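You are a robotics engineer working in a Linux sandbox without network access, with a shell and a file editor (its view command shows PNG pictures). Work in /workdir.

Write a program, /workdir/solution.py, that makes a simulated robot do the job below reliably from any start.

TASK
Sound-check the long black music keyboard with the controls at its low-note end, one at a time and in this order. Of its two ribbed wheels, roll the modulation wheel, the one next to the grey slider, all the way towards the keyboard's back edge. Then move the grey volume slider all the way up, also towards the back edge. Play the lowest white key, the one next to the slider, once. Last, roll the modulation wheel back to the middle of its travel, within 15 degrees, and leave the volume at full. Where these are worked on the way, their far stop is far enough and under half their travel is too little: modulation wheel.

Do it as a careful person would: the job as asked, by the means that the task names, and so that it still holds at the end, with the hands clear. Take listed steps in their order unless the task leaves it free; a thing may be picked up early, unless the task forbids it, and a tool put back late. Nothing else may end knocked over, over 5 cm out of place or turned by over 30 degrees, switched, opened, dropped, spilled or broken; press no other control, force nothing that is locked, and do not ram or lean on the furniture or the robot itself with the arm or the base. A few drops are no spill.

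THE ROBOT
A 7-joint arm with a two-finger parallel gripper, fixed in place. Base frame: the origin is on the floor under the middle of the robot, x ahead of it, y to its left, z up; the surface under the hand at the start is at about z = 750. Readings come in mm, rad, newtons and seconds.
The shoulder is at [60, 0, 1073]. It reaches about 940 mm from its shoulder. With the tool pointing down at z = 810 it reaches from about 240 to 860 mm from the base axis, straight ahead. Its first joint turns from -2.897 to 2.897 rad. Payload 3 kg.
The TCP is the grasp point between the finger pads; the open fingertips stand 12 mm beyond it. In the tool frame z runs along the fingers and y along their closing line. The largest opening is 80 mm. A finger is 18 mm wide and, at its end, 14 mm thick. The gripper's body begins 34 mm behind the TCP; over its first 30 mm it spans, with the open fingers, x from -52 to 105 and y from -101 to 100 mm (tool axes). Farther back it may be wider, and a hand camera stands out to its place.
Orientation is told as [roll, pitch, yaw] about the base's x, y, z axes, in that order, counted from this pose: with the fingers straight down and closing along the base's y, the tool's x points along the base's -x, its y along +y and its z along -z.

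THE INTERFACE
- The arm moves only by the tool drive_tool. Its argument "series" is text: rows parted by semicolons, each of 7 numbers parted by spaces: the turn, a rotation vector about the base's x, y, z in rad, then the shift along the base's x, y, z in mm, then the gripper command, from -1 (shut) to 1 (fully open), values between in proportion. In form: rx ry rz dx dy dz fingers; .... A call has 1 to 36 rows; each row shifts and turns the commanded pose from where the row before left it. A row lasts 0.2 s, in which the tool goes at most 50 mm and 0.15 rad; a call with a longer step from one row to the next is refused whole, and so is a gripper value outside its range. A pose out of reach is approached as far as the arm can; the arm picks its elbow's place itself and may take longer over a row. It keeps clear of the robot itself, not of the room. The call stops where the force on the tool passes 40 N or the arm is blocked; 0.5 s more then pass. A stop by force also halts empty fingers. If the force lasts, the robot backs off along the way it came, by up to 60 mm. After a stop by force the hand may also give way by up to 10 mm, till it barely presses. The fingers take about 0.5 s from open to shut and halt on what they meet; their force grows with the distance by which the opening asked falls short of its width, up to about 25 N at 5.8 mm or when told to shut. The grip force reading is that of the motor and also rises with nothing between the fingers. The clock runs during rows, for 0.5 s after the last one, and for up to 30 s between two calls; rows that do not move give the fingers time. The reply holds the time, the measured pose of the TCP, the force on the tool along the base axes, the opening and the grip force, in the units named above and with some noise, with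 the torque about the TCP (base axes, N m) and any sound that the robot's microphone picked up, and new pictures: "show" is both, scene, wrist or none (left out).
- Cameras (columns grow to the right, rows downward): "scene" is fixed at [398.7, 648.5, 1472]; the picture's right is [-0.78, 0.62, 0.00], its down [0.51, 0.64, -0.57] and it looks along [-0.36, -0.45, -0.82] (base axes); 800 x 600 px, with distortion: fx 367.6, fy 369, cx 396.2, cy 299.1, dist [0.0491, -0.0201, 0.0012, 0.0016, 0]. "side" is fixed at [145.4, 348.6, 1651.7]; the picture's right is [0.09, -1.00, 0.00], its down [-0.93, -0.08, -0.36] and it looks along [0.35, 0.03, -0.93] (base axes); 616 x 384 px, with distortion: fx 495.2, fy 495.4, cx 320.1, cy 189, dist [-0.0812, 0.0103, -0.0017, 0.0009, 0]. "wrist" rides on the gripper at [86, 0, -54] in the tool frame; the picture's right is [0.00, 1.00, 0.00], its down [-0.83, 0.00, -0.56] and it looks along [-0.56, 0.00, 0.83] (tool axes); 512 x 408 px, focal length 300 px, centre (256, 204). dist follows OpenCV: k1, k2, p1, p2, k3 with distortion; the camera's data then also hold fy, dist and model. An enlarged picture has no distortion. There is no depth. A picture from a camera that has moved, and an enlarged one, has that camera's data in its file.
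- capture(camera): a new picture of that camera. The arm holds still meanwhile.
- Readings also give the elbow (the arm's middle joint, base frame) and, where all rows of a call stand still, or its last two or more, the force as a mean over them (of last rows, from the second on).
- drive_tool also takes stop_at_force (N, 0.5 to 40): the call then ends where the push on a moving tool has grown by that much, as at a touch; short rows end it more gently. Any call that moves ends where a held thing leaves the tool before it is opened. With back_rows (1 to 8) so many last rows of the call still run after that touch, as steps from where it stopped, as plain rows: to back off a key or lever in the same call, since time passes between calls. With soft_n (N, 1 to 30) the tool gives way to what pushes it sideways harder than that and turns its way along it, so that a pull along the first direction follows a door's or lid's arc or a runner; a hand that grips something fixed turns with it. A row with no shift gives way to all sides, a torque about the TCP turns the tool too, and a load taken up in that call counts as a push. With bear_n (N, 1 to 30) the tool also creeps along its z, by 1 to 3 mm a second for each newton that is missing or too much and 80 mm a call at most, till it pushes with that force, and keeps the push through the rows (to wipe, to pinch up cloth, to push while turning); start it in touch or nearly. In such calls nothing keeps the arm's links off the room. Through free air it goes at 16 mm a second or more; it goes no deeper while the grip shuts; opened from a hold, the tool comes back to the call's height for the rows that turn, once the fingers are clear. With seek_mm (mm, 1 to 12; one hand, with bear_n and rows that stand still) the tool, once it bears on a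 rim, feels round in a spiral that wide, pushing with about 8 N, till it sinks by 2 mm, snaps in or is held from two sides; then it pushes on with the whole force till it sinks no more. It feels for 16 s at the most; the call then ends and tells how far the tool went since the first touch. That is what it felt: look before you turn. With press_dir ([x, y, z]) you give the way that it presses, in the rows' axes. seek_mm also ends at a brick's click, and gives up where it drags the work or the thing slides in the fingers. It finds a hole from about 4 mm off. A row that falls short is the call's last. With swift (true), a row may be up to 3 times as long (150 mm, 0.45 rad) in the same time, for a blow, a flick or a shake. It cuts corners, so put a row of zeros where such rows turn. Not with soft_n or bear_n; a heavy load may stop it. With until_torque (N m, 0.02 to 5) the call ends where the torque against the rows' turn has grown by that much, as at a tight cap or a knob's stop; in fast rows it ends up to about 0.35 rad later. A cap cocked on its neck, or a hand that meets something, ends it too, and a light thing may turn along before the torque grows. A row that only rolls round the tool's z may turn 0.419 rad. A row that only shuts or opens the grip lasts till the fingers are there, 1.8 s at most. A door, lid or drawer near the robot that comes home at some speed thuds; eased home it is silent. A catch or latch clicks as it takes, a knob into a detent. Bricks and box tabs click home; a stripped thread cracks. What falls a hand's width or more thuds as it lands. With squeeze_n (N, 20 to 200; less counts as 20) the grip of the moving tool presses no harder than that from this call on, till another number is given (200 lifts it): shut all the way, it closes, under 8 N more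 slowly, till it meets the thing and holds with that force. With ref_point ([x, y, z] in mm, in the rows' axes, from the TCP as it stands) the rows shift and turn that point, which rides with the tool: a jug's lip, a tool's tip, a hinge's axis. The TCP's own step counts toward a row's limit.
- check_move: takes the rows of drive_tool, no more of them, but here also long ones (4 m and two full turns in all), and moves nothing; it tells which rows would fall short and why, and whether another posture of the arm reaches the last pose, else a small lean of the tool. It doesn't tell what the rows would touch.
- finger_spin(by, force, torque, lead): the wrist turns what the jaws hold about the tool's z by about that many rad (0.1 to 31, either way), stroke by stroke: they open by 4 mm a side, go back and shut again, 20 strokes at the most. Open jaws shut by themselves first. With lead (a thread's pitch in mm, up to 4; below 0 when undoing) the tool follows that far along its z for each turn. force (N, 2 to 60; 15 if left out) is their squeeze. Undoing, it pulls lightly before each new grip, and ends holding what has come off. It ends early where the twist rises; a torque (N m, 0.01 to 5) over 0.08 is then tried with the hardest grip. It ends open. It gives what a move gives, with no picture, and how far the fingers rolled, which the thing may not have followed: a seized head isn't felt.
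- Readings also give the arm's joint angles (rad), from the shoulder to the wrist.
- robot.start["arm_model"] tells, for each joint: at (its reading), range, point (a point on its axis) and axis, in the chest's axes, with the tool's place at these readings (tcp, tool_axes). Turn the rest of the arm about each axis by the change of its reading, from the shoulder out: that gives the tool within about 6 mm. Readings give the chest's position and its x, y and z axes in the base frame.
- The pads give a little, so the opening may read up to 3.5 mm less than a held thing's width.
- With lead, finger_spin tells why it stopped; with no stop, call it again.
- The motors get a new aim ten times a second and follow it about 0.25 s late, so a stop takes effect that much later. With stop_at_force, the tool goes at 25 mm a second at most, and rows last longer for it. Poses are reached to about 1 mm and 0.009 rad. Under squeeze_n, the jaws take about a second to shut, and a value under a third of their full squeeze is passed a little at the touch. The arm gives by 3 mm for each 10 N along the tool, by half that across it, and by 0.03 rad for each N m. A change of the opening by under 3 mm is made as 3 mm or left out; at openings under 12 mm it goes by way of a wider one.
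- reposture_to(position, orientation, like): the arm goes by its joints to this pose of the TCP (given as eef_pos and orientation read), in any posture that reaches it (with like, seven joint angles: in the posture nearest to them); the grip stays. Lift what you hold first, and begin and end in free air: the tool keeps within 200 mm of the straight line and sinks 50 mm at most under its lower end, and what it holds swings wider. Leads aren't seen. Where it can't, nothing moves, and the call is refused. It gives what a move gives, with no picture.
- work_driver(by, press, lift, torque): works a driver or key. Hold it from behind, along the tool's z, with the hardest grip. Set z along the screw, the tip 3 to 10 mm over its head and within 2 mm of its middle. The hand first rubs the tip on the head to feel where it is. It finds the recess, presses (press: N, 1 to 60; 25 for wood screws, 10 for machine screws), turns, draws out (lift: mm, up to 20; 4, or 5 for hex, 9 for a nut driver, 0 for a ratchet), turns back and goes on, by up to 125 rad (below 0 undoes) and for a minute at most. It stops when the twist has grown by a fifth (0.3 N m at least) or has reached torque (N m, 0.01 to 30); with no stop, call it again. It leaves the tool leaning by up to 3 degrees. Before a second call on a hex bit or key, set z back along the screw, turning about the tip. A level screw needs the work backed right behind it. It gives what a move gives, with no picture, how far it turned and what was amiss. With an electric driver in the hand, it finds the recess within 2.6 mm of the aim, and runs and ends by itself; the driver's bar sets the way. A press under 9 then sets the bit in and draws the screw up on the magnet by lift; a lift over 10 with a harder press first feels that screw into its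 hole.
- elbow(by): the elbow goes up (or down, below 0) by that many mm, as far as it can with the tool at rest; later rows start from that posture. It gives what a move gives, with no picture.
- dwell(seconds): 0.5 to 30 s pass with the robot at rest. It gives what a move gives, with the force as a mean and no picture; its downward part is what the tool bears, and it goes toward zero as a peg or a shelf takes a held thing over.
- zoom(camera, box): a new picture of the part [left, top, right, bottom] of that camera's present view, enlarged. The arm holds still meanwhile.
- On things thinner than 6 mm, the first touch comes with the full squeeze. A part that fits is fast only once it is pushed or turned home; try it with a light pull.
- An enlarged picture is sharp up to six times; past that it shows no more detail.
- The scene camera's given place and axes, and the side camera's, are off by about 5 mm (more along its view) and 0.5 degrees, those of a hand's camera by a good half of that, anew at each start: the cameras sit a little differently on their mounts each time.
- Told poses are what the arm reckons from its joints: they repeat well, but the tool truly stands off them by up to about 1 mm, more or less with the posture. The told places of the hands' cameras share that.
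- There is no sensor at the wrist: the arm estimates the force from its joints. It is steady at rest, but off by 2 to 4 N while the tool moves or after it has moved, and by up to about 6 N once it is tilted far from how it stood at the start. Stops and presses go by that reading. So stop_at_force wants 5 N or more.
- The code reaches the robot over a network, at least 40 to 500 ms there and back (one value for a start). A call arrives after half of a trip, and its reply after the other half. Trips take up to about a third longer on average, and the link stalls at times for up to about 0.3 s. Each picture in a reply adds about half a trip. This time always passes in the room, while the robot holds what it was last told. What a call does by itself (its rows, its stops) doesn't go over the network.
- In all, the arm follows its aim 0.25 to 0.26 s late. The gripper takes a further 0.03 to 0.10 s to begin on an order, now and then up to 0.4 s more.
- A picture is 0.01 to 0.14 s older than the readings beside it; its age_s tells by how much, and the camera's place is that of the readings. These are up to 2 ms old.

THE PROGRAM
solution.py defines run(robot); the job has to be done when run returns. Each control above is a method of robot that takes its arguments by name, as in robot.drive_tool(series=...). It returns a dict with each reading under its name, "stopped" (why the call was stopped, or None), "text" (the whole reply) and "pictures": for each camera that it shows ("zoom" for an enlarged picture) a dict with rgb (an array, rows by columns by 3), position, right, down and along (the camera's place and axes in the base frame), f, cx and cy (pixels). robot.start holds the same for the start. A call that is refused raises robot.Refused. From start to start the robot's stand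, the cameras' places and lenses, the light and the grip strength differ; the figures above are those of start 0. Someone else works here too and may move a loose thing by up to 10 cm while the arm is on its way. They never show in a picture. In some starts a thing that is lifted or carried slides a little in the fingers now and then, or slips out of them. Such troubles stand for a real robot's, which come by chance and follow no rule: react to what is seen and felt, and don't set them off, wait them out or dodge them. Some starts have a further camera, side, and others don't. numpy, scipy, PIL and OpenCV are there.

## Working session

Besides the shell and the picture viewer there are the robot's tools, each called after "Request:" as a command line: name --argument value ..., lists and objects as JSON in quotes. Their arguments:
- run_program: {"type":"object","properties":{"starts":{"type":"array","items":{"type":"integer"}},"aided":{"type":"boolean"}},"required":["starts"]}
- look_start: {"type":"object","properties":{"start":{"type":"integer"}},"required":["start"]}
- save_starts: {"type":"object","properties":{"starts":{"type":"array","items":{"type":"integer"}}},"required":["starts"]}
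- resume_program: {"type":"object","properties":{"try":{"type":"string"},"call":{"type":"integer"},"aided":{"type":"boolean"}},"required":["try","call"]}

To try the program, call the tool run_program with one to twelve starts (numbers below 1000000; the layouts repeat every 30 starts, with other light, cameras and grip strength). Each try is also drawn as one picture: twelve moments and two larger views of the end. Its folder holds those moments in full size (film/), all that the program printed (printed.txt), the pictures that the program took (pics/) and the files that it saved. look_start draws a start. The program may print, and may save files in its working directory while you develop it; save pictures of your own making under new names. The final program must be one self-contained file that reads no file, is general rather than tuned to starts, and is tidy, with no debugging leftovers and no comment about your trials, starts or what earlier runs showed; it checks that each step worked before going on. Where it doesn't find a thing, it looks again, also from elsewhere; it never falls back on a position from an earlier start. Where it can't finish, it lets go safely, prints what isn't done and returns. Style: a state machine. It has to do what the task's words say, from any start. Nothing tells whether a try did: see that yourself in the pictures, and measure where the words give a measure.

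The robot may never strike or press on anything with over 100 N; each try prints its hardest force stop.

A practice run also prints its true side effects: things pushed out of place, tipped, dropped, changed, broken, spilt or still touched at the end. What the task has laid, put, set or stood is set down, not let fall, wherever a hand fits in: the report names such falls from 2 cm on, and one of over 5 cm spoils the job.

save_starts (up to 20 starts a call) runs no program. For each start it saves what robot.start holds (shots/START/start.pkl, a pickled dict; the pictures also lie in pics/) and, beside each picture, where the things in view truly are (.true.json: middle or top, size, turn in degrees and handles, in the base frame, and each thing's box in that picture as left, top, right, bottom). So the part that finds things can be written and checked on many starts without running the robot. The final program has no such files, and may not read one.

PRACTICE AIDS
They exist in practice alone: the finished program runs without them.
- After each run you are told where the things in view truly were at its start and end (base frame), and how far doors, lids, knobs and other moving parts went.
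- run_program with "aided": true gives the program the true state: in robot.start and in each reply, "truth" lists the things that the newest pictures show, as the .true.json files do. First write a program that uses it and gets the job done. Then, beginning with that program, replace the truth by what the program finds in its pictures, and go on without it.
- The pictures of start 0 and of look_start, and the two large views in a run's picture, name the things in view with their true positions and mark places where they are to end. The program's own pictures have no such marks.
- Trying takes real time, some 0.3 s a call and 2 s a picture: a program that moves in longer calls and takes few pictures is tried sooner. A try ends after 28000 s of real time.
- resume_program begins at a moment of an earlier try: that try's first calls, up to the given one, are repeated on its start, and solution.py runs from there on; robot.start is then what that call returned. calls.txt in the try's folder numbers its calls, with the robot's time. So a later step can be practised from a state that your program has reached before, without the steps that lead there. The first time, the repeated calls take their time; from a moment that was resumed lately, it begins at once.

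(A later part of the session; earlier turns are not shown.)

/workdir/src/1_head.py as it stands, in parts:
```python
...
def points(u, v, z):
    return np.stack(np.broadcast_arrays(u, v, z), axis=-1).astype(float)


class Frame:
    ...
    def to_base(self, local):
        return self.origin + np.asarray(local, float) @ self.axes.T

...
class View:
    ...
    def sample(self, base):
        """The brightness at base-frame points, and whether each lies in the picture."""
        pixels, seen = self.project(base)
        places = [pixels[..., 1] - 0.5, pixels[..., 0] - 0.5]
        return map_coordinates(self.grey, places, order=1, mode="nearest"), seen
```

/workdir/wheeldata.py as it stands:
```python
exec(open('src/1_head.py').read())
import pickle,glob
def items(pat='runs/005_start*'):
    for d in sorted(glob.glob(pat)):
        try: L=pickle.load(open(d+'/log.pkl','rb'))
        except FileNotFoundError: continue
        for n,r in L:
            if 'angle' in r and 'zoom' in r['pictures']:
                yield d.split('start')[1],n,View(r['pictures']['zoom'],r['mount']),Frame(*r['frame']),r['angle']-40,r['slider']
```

View /workdir/v/a.png

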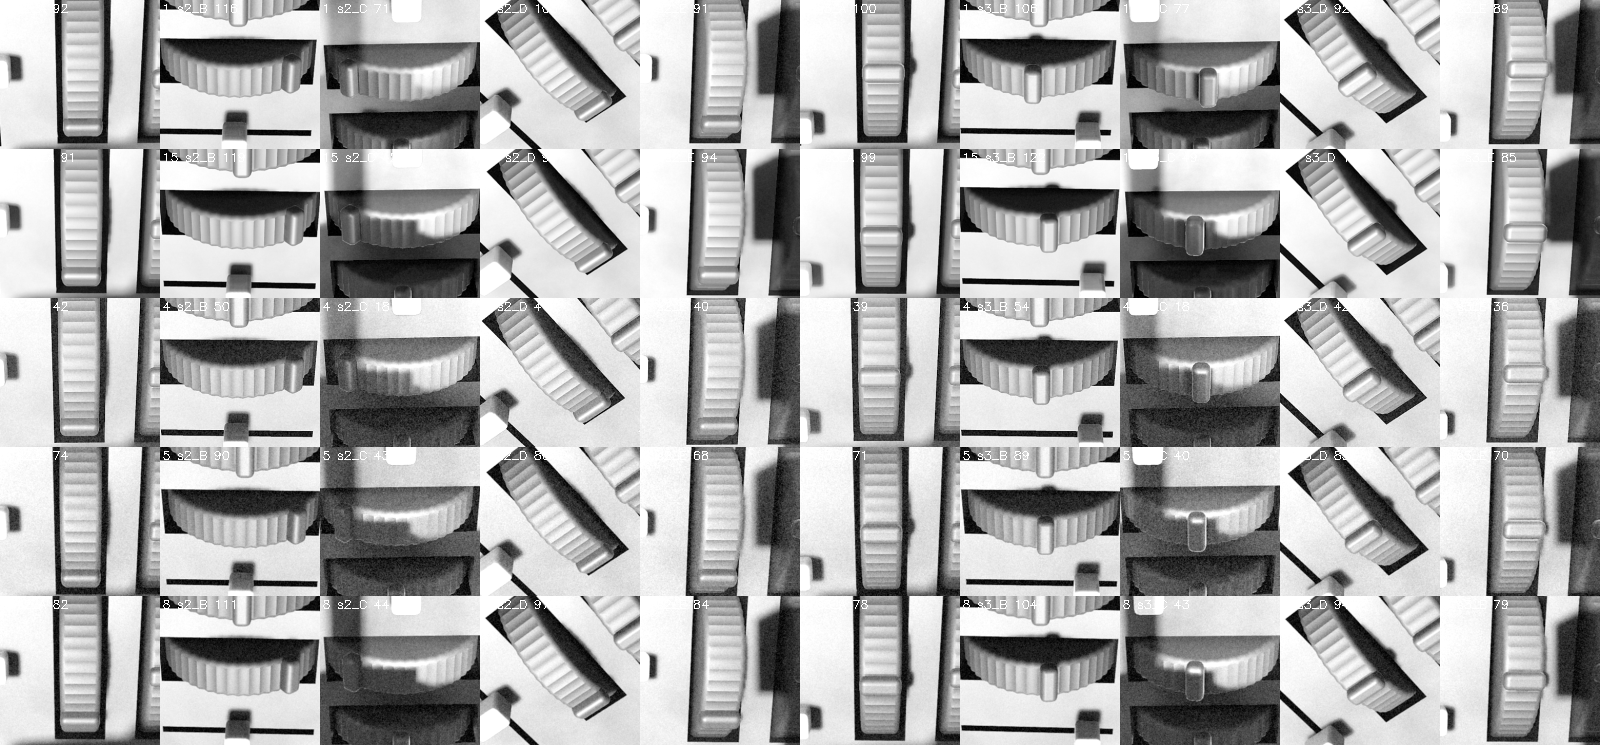

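```bash
cd /workdir; python3 -c "
from wheeldata import *
cols={}
for s,n,v,fr,a,sl in items():
    t=np.radians(np.arange(-52,52,0.35)); u=np.arange(-9,9,0.35)
    g,_=v.sample(fr.to_base(points(u[:,None],29.5*np.sin(t),29.5*np.cos(t))))
    g=np.log(g+5); lo,hi=np.percentile(g,[1,99]); im=cv2.cvtColor(np.clip((g-lo)/(hi-lo)*255,0,255).astype(np.uint8),cv2.COLOR_GRAY2BGR)
    x=int((a+52)/.35); im[:5,x-1:x+2]=(0,0,255); im[:,-3:]=(255,0,0)
    cols.setdefault(n[-1],[]).append(im)
cv2.imwrite('v/a.png',np.hstack([np.vstack(r) for r in cols.values()]))
"
```

```text
(no output)
```

View /workdir/v/a.png

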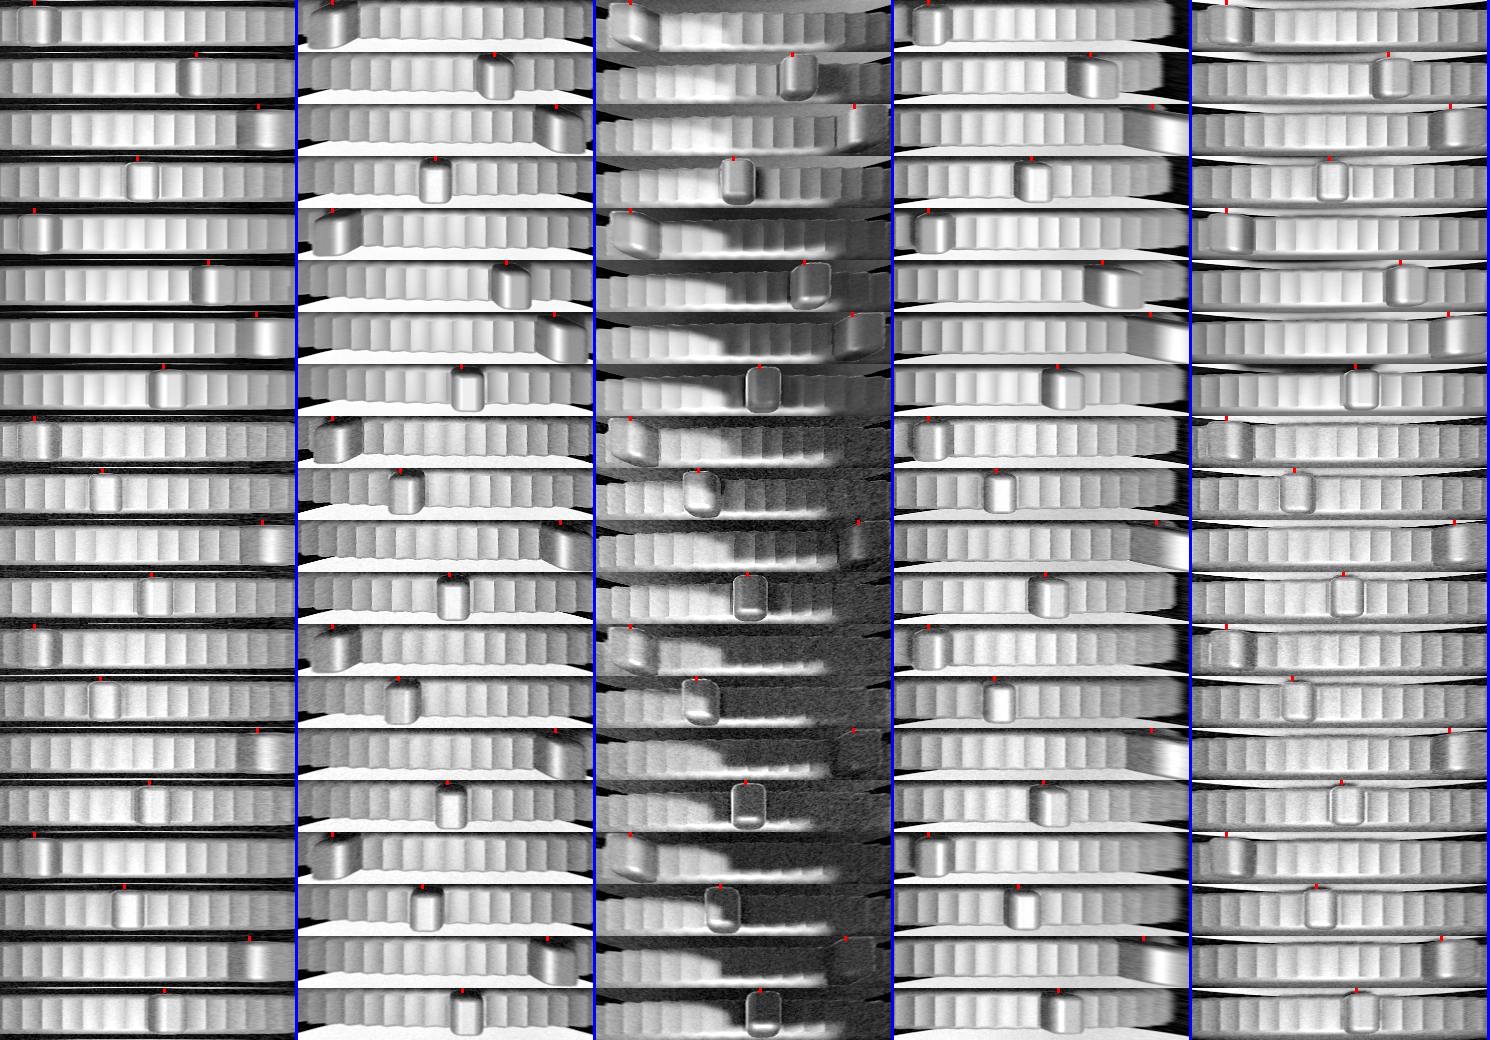

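```bash
cd /workdir; cat > wtest.py <<'E'
from wheeldata import *
from scipy.ndimage import uniform_filter1d, gaussian_filter
import sys
ANG=np.arange(-44,44.01,0.5)
def local(angles,u,t,r):
    a=np.radians(angles)[:,None,None]
    return points(u[None,:,None],r*np.sin(a)+t*np.cos(a),r*np.cos(a)-t*np.sin(a))
def haar(v,fr):
    u=np.linspace(-4,4,17)
    t=np.linspace(-3.5,3.5,29); r=31.0-np.maximum(np.abs(t)-1.2,0)*0.9
    g=np.log(v.sample(fr.to_base(local(ANG,u,t[None,None,:],r[None,None,:])))[0].mean(1)+5)
    top=g[:,np.abs(t)<1.3].mean(1); a=g[:,(t<-1.7)].mean(1); b=g[:,t>1.7].mean(1)
    return top-(a+b)/2
def ends(v,fr):
    t=np.linspace(-1.6,1.6,9)[None,None,:]; u=np.arange(-8.5,8.6,0.25)
    f=lambda d:gaussian_filter1d(np.log(v.sample(fr.to_base(local(ANG+d,u,t,30.0)))[0].mean(2)+8),1.5,axis=1)
    c,a,b=f(0),f(-10),f(10)
    out=np.maximum(c-np.maximum(a,b),0)+np.maximum(np.minimum(a,b)-c,0)
    return out.mean(1)
def peak(s):
    i=np.argmax(s); o=s[np.abs(ANG-ANG[i])>8].max(); return ANG[i],s[i],o
if __name__=='__main__':
  R={}
  for s,n,v,fr,a,sl in items(sys.argv[1]): R.setdefault((s,n[:2],a),{})[n[-1]]=(haar(v,fr),ends(v,fr))
  for j in (0,1):
    for (s,n,a),d in R.items():
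        o=f'{s:>3} {a:6.1f} '
        for k in 'ABCDE':
            p=peak(d[k][j]); o+=f'| {p[0]-a:5.1f} {p[1]:.2f} {p[2]/p[1]:.2f} '
        print(o)
    print()
E
python3 wtest.py 'runs/005_start*'
```

```text
  1  -40.0 |   3.0 0.23 0.83 |   3.0 0.33 0.53 |   3.0 0.25 0.59 |   2.0 0.27 0.63 |   3.0 0.22 0.78 
  1   16.9 | -11.4 0.28 0.87 |  -0.4 0.29 0.89 |  -2.4 0.20 0.66 |  -1.9 0.39 0.70 | -10.4 0.24 0.76 
  1   38.6 |  -0.6 0.25 0.64 |  -2.1 0.36 0.53 |  -2.6 0.31 0.16 |  -3.1 0.29 0.44 |  -1.6 0.23 0.58 
  1   -3.9 |   1.4 0.35 0.63 |  -0.1 0.43 0.55 |  12.9 0.23 0.73 |   0.9 0.51 0.76 |   0.4 0.26 0.64 
 15  -40.0 |   3.5 0.26 0.76 |   4.0 0.35 0.54 |   3.5 0.21 0.42 |   3.0 0.30 0.67 |   3.5 0.25 0.72 
 15   21.0 |  -0.5 0.30 0.86 |   0.5 0.28 0.97 |  -2.5 0.15 0.53 |   0.5 0.44 0.58 | -10.0 0.24 0.89 
 15   37.7 |  -0.2 0.28 0.42 |  -0.7 0.39 0.45 |  -2.2 0.18 0.26 |  -0.7 0.33 0.42 |  -0.2 0.27 0.50 
 15    5.3 |   1.7 0.35 0.89 |   1.2 0.43 0.56 |  -2.3 0.21 0.24 | -10.3 0.38 0.93 |   1.2 0.26 0.74 
  4  -40.0 |   3.0 0.29 0.89 |   4.5 0.36 0.55 |   3.0 0.27 0.58 |   2.0 0.31 0.67 |   4.0 0.25 0.68 
  4  -16.1 |   1.1 0.39 0.62 |   2.1 0.43 0.75 |   0.6 0.29 0.42 |   1.1 0.61 0.49 |   0.6 0.28 0.75 
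  4   40.0 |  -0.5 0.27 0.51 |  -1.0 0.42 0.48 |  -3.0 0.19 0.37 |  -2.0 0.36 0.40 |  -1.5 0.26 0.53 
  4    1.1 |   0.9 0.40 0.72 |   0.9 0.50 0.54 |  13.9 0.06 0.40 |   1.4 0.43 0.96 |   0.4 0.30 0.71 
  5  -40.0 |   3.5 0.22 0.83 |   4.0 0.29 0.48 |   3.5 0.19 0.36 |   2.0 0.25 0.64 |   4.0 0.20 0.71 
  5  -16.8 |   1.3 0.32 0.63 |   1.8 0.31 0.76 |   1.3 0.13 0.14 |   1.8 0.49 0.51 |   1.8 0.21 0.76 
  5   38.0 |  -0.5 0.22 0.55 |  -1.5 0.33 0.46 | -49.5 0.06 0.43 |  -1.0 0.28 0.43 |   0.0 0.21 0.59 
  5    0.4 |   1.1 0.35 0.68 |   0.6 0.40 0.51 |  -2.4 0.16 0.49 |  -9.4 0.34 1.00 |   1.1 0.21 0.71 
  8  -40.0 |   3.5 0.23 0.84 |   4.0 0.33 0.55 |   3.0 0.19 0.48 |   2.5 0.27 0.60 |   4.0 0.23 0.61 
  8   -8.6 |   1.1 0.39 0.57 |   1.6 0.42 0.57 |  -1.9 0.12 0.19 |   1.6 0.58 0.56 |   1.1 0.27 0.67 
  8   35.2 |  -0.2 0.27 0.45 |  -0.7 0.34 0.60 | -46.7 0.10 0.39 |  -1.2 0.28 0.43 |  -0.7 0.24 0.63 
  8    5.7 |   0.8 0.33 0.91 |   0.8 0.40 0.55 |  -2.7 0.13 0.86 | -10.7 0.36 0.94 |   1.3 0.25 0.79 

  1  -40.0 |   0.5 0.06 0.83 |   0.0 0.16 0.59 |  -1.5 0.27 0.66 |  -4.0 0.04 0.70 |  -0.5 0.12 0.92 
  1   16.9 |  -4.9 0.10 0.54 |   1.6 0.15 0.39 |  11.6 0.11 0.78 |  -6.9 0.24 0.58 |   3.1 0.05 0.76 
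  1   38.6 |   3.4 0.27 0.80 |   0.9 0.16 0.57 |  -1.6 0.19 0.33 |   2.9 0.25 0.73 |   2.4 0.15 0.94 
  1   -3.9 |   1.9 0.09 0.59 |  -0.1 0.22 0.29 |   6.9 0.20 0.32 |  -5.1 0.21 0.37 |   0.9 0.10 0.45 
 15  -40.0 |   1.5 0.06 0.87 |   1.5 0.17 0.56 |   0.5 0.24 0.37 |  -3.0 0.06 0.48 |   0.5 0.14 0.86 
 15   21.0 |  -6.0 0.12 0.97 |   2.5 0.17 0.41 |   1.0 0.17 0.17 |  -5.0 0.29 0.75 |   3.5 0.07 0.72 
 15   37.7 |   3.3 0.28 0.69 |   2.3 0.17 0.52 |   0.3 0.15 0.21 |   5.8 0.29 0.65 |   2.3 0.17 0.83 
 15    5.3 |   2.7 0.09 0.94 |   3.2 0.21 0.34 |   1.2 0.14 0.52 |  -3.8 0.20 0.28 | -16.3 0.06 0.80 
  4  -40.0 |   0.5 0.09 0.92 |   1.5 0.18 0.56 |  -0.5 0.26 0.62 |  -3.5 0.06 0.62 |   0.5 0.11 0.93 
  4  -16.1 |   0.6 0.08 0.79 |   0.6 0.18 0.32 |   0.1 0.15 0.29 |   1.6 0.18 0.54 |   0.1 0.08 0.69 
  4   40.0 |   3.0 0.28 0.66 |   1.5 0.17 0.59 |  -1.0 0.13 0.29 |   4.0 0.24 0.67 |   1.5 0.16 0.88 
  4    1.1 |  -5.1 0.09 0.67 |   1.4 0.23 0.31 |  -0.1 0.12 0.65 |  -4.6 0.18 0.33 |   1.4 0.10 0.60 
  5  -40.0 |   0.5 0.07 0.81 |   1.0 0.15 0.62 |   0.0 0.21 0.46 |  26.5 0.03 0.86 |   0.5 0.11 0.94 
  5  -16.8 |   0.8 0.06 0.83 |   0.3 0.15 0.35 |   0.8 0.10 0.33 |   1.8 0.14 0.66 |   0.3 0.08 0.61 
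  5   38.0 |   3.5 0.24 0.79 |   2.0 0.14 0.57 |   2.0 0.04 0.63 |   5.0 0.22 0.81 |   2.5 0.14 0.89 
  5    0.4 |  -5.9 0.09 0.97 |   1.6 0.20 0.31 |   1.1 0.15 0.52 |  -3.4 0.18 0.32 |   2.1 0.09 0.44 
  8  -40.0 |   1.5 0.05 0.82 |   1.5 0.16 0.56 |  -1.0 0.24 0.41 |  -3.0 0.06 0.47 |   0.5 0.11 0.91 
  8   -8.6 |   1.1 0.10 0.59 |   0.6 0.21 0.34 |   1.1 0.09 0.45 |  -4.4 0.19 0.50 |   1.1 0.12 0.40 
  8   35.2 |   2.8 0.23 0.91 |   2.3 0.17 0.44 |   5.8 0.04 0.60 |   3.8 0.30 0.73 |   2.8 0.13 0.91 
  8    5.7 |  -5.7 0.10 0.70 |   2.3 0.19 0.32 |   0.8 0.15 0.41 |  -4.7 0.20 0.31 |   1.8 0.07 0.70 
```

```bash
cd /workdir; cat > wtest2.py <<'E'
from wtest import *
def ends2(v,fr,D,r,tw,U=8.5,pw=1):
    t=np.linspace(-tw,tw,9)[None,None,:]; u=np.arange(-U,U+.1,0.25)
    f=lambda d:gaussian_filter1d(np.log(v.sample(fr.to_base(local(ANG+d,u,t,r)))[0].mean(2)+8),1.5,axis=1)
    c,a,b=f(0),f(-D),f(D)
    out=np.maximum(c-np.maximum(a,b),0)+np.maximum(np.minimum(a,b)-c,0)
    return (out**pw).mean(1)
def ends3(v,fr,D,r,tw,U=8.5,pw=1):
    # bar must differ from both neighbours, after removing the rim's common shape
    t=np.linspace(-tw,tw,9)[None,None,:]; u=np.arange(-U,U+.1,0.25)
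    f=lambda d:gaussian_filter1d(np.log(v.sample(fr.to_base(local(ANG+d,u,t,r)))[0].mean(2)+8),1.5,axis=1)
    c,a,b=f(0),f(-D),f(D)
    c,a,b=[np.gradient(x,axis=1)*10 for x in (c,a,b)]
    out=np.maximum(c-np.maximum(a,b),0)+np.maximum(np.minimum(a,b)-c,0)
    return (out**pw).mean(1)
data=list(items(sys.argv[1]))
for fn,args in [(ends2,(10,30,1.6)),(ends2,(10,31,1.6)),(ends2,(8,30,1.2)),(ends2,(8,31,1.2)),(ends2,(10,30,1.6,8.5,2)),(ends2,(8,30.5,1.2,8.5,2)),(ends2,(8,30.5,1.2,10,2)),(ends2,(13.3,30,1.6)),(ends3,(10,30,1.6)),(ends3,(8,30.5,1.2)),(ends3,(8,30.5,1.2,8.5,2))]:
    o=f'{fn.__name__}{args}'.ljust(34)
    for k in 'ABCDE':
        P=np.array([(*peak(fn(v,fr,*args)),a) for s,n,v,fr,a,sl in data if n[-1]==k]); e=P[:,0]-P[:,3]; ok=np.abs(e-1.5)<4
        o+=f'| {k} {ok.sum():2d} {e[ok].mean():4.1f}±{e[ok].std():.1f} {np.max((P[:,2]/P[:,1])[ok]):.2f} '
    print(o)
E
python3 wtest2.py 'runs/005_start*'
```

```text
ends2(10, 30, 1.6)                | A 15  1.8±1.1 0.94 | B 20  1.4±0.9 0.62 | C 17  0.2±1.0 0.66 | D  6  3.2±1.2 0.81 | E 19  1.4±1.1 0.94 
ends2(10, 31, 1.6)                | A 14  0.9±0.9 0.96 | B 20  1.3±1.3 0.62 | C 16  0.8±1.4 0.66 | D  6  0.1±0.8 0.80 | E 19  0.8±0.9 0.93 
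ends2(8, 30, 1.2)                 | A 13  1.3±0.4 0.87 | B 20  1.4±0.7 0.57 | C 17 -0.2±0.9 0.92 | D  7  3.1±1.8 0.79 | E 11  1.6±0.7 0.72 
ends2(8, 31, 1.2)                 | A 13  0.5±1.2 0.88 | B 20  1.4±1.4 0.60 | C 16  0.8±1.3 0.96 | D  6 -0.3±0.9 0.71 | E 13  1.3±1.2 0.85 
ends2(10, 30, 1.6, 8.5, 2)        | A 14  1.8±1.2 0.97 | B 20  1.7±0.8 0.55 | C 17  0.3±1.1 0.53 | D  7  2.7±1.7 0.60 | E 18  1.2±1.0 0.94 
ends2(8, 30.5, 1.2, 8.5, 2)       | A 13  0.8±0.9 0.80 | B 20  1.5±1.0 0.46 | C 15  0.6±1.1 0.85 | D  7  1.4±1.0 0.47 | E 12  1.1±0.8 0.69 
ends2(8, 30.5, 1.2, 10, 2)        | A 11  0.6±0.8 0.84 | B 20  1.5±1.1 0.45 | C 15  0.6±1.1 0.88 | D  7  1.4±1.0 0.47 | E 12  1.1±0.8 0.69 
ends2(13.3, 30, 1.6)              | A  7  2.3±0.8 0.97 | B 20  1.9±1.4 0.65 | C 12  0.4±1.8 0.82 | D  6  3.5±1.0 0.79 | E 10  1.5±1.3 0.92 
ends3(10, 30, 1.6)                | A 20  1.3±0.9 0.82 | B 15  1.2±0.6 0.94 | C 14  0.9±0.5 0.68 | D  6  2.0±1.3 0.97 | E 19  1.1±0.8 1.00 
ends3(8, 30.5, 1.2)               | A 20  1.0±1.0 0.74 | B 11  1.4±0.7 0.99 | C 14  1.3±0.9 0.97 | D  9  0.7±1.0 0.99 | E 18  1.1±1.3 0.96 /workdir/wtest2.py:21: RuntimeWarning: Mean of empty slice.
  o+=f'| {k} {ok.sum():2d} {e[ok].mean():4.1f}±{e[ok].std():.1f} {np.max((P[:,2]/P[:,1])[ok]):.2f} '
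numpy/_core/_methods.py:144: RuntimeWarning: invalid value encountered in scalar divide
  ret = ret.dtype.type(ret / rcount)
numpy/_core/_methods.py:222: RuntimeWarning: Degrees of freedom <= 0 for slice
  ret = _var(a, axis=axis, dtype=dtype, out=out, ddof=ddof,
numpy/_core/_methods.py:180: RuntimeWarning: invalid value encountered in divide
  arrmean = um.true_divide(arrmean, div, out=arrmean,
numpy/_core/_methods.py:214: RuntimeWarning: invalid value encountered in scalar divide
  ret = ret.dtype.type(ret / rcount)
Traceback (most recent call last):
  File "/workdir/wtest2.py", line 21, in <module>
    o+=f'| {k} {ok.sum():2d} {e[ok].mean():4.1f}±{e[ok].std():.1f} {np.max((P[:,2]/P[:,1])[ok]):.2f} '
                                                                    ~~~~~~^^^^^^^^^^^^^^^^^^^^^
ValueError: zero-size array to reduction operation maximum which has no identity
```

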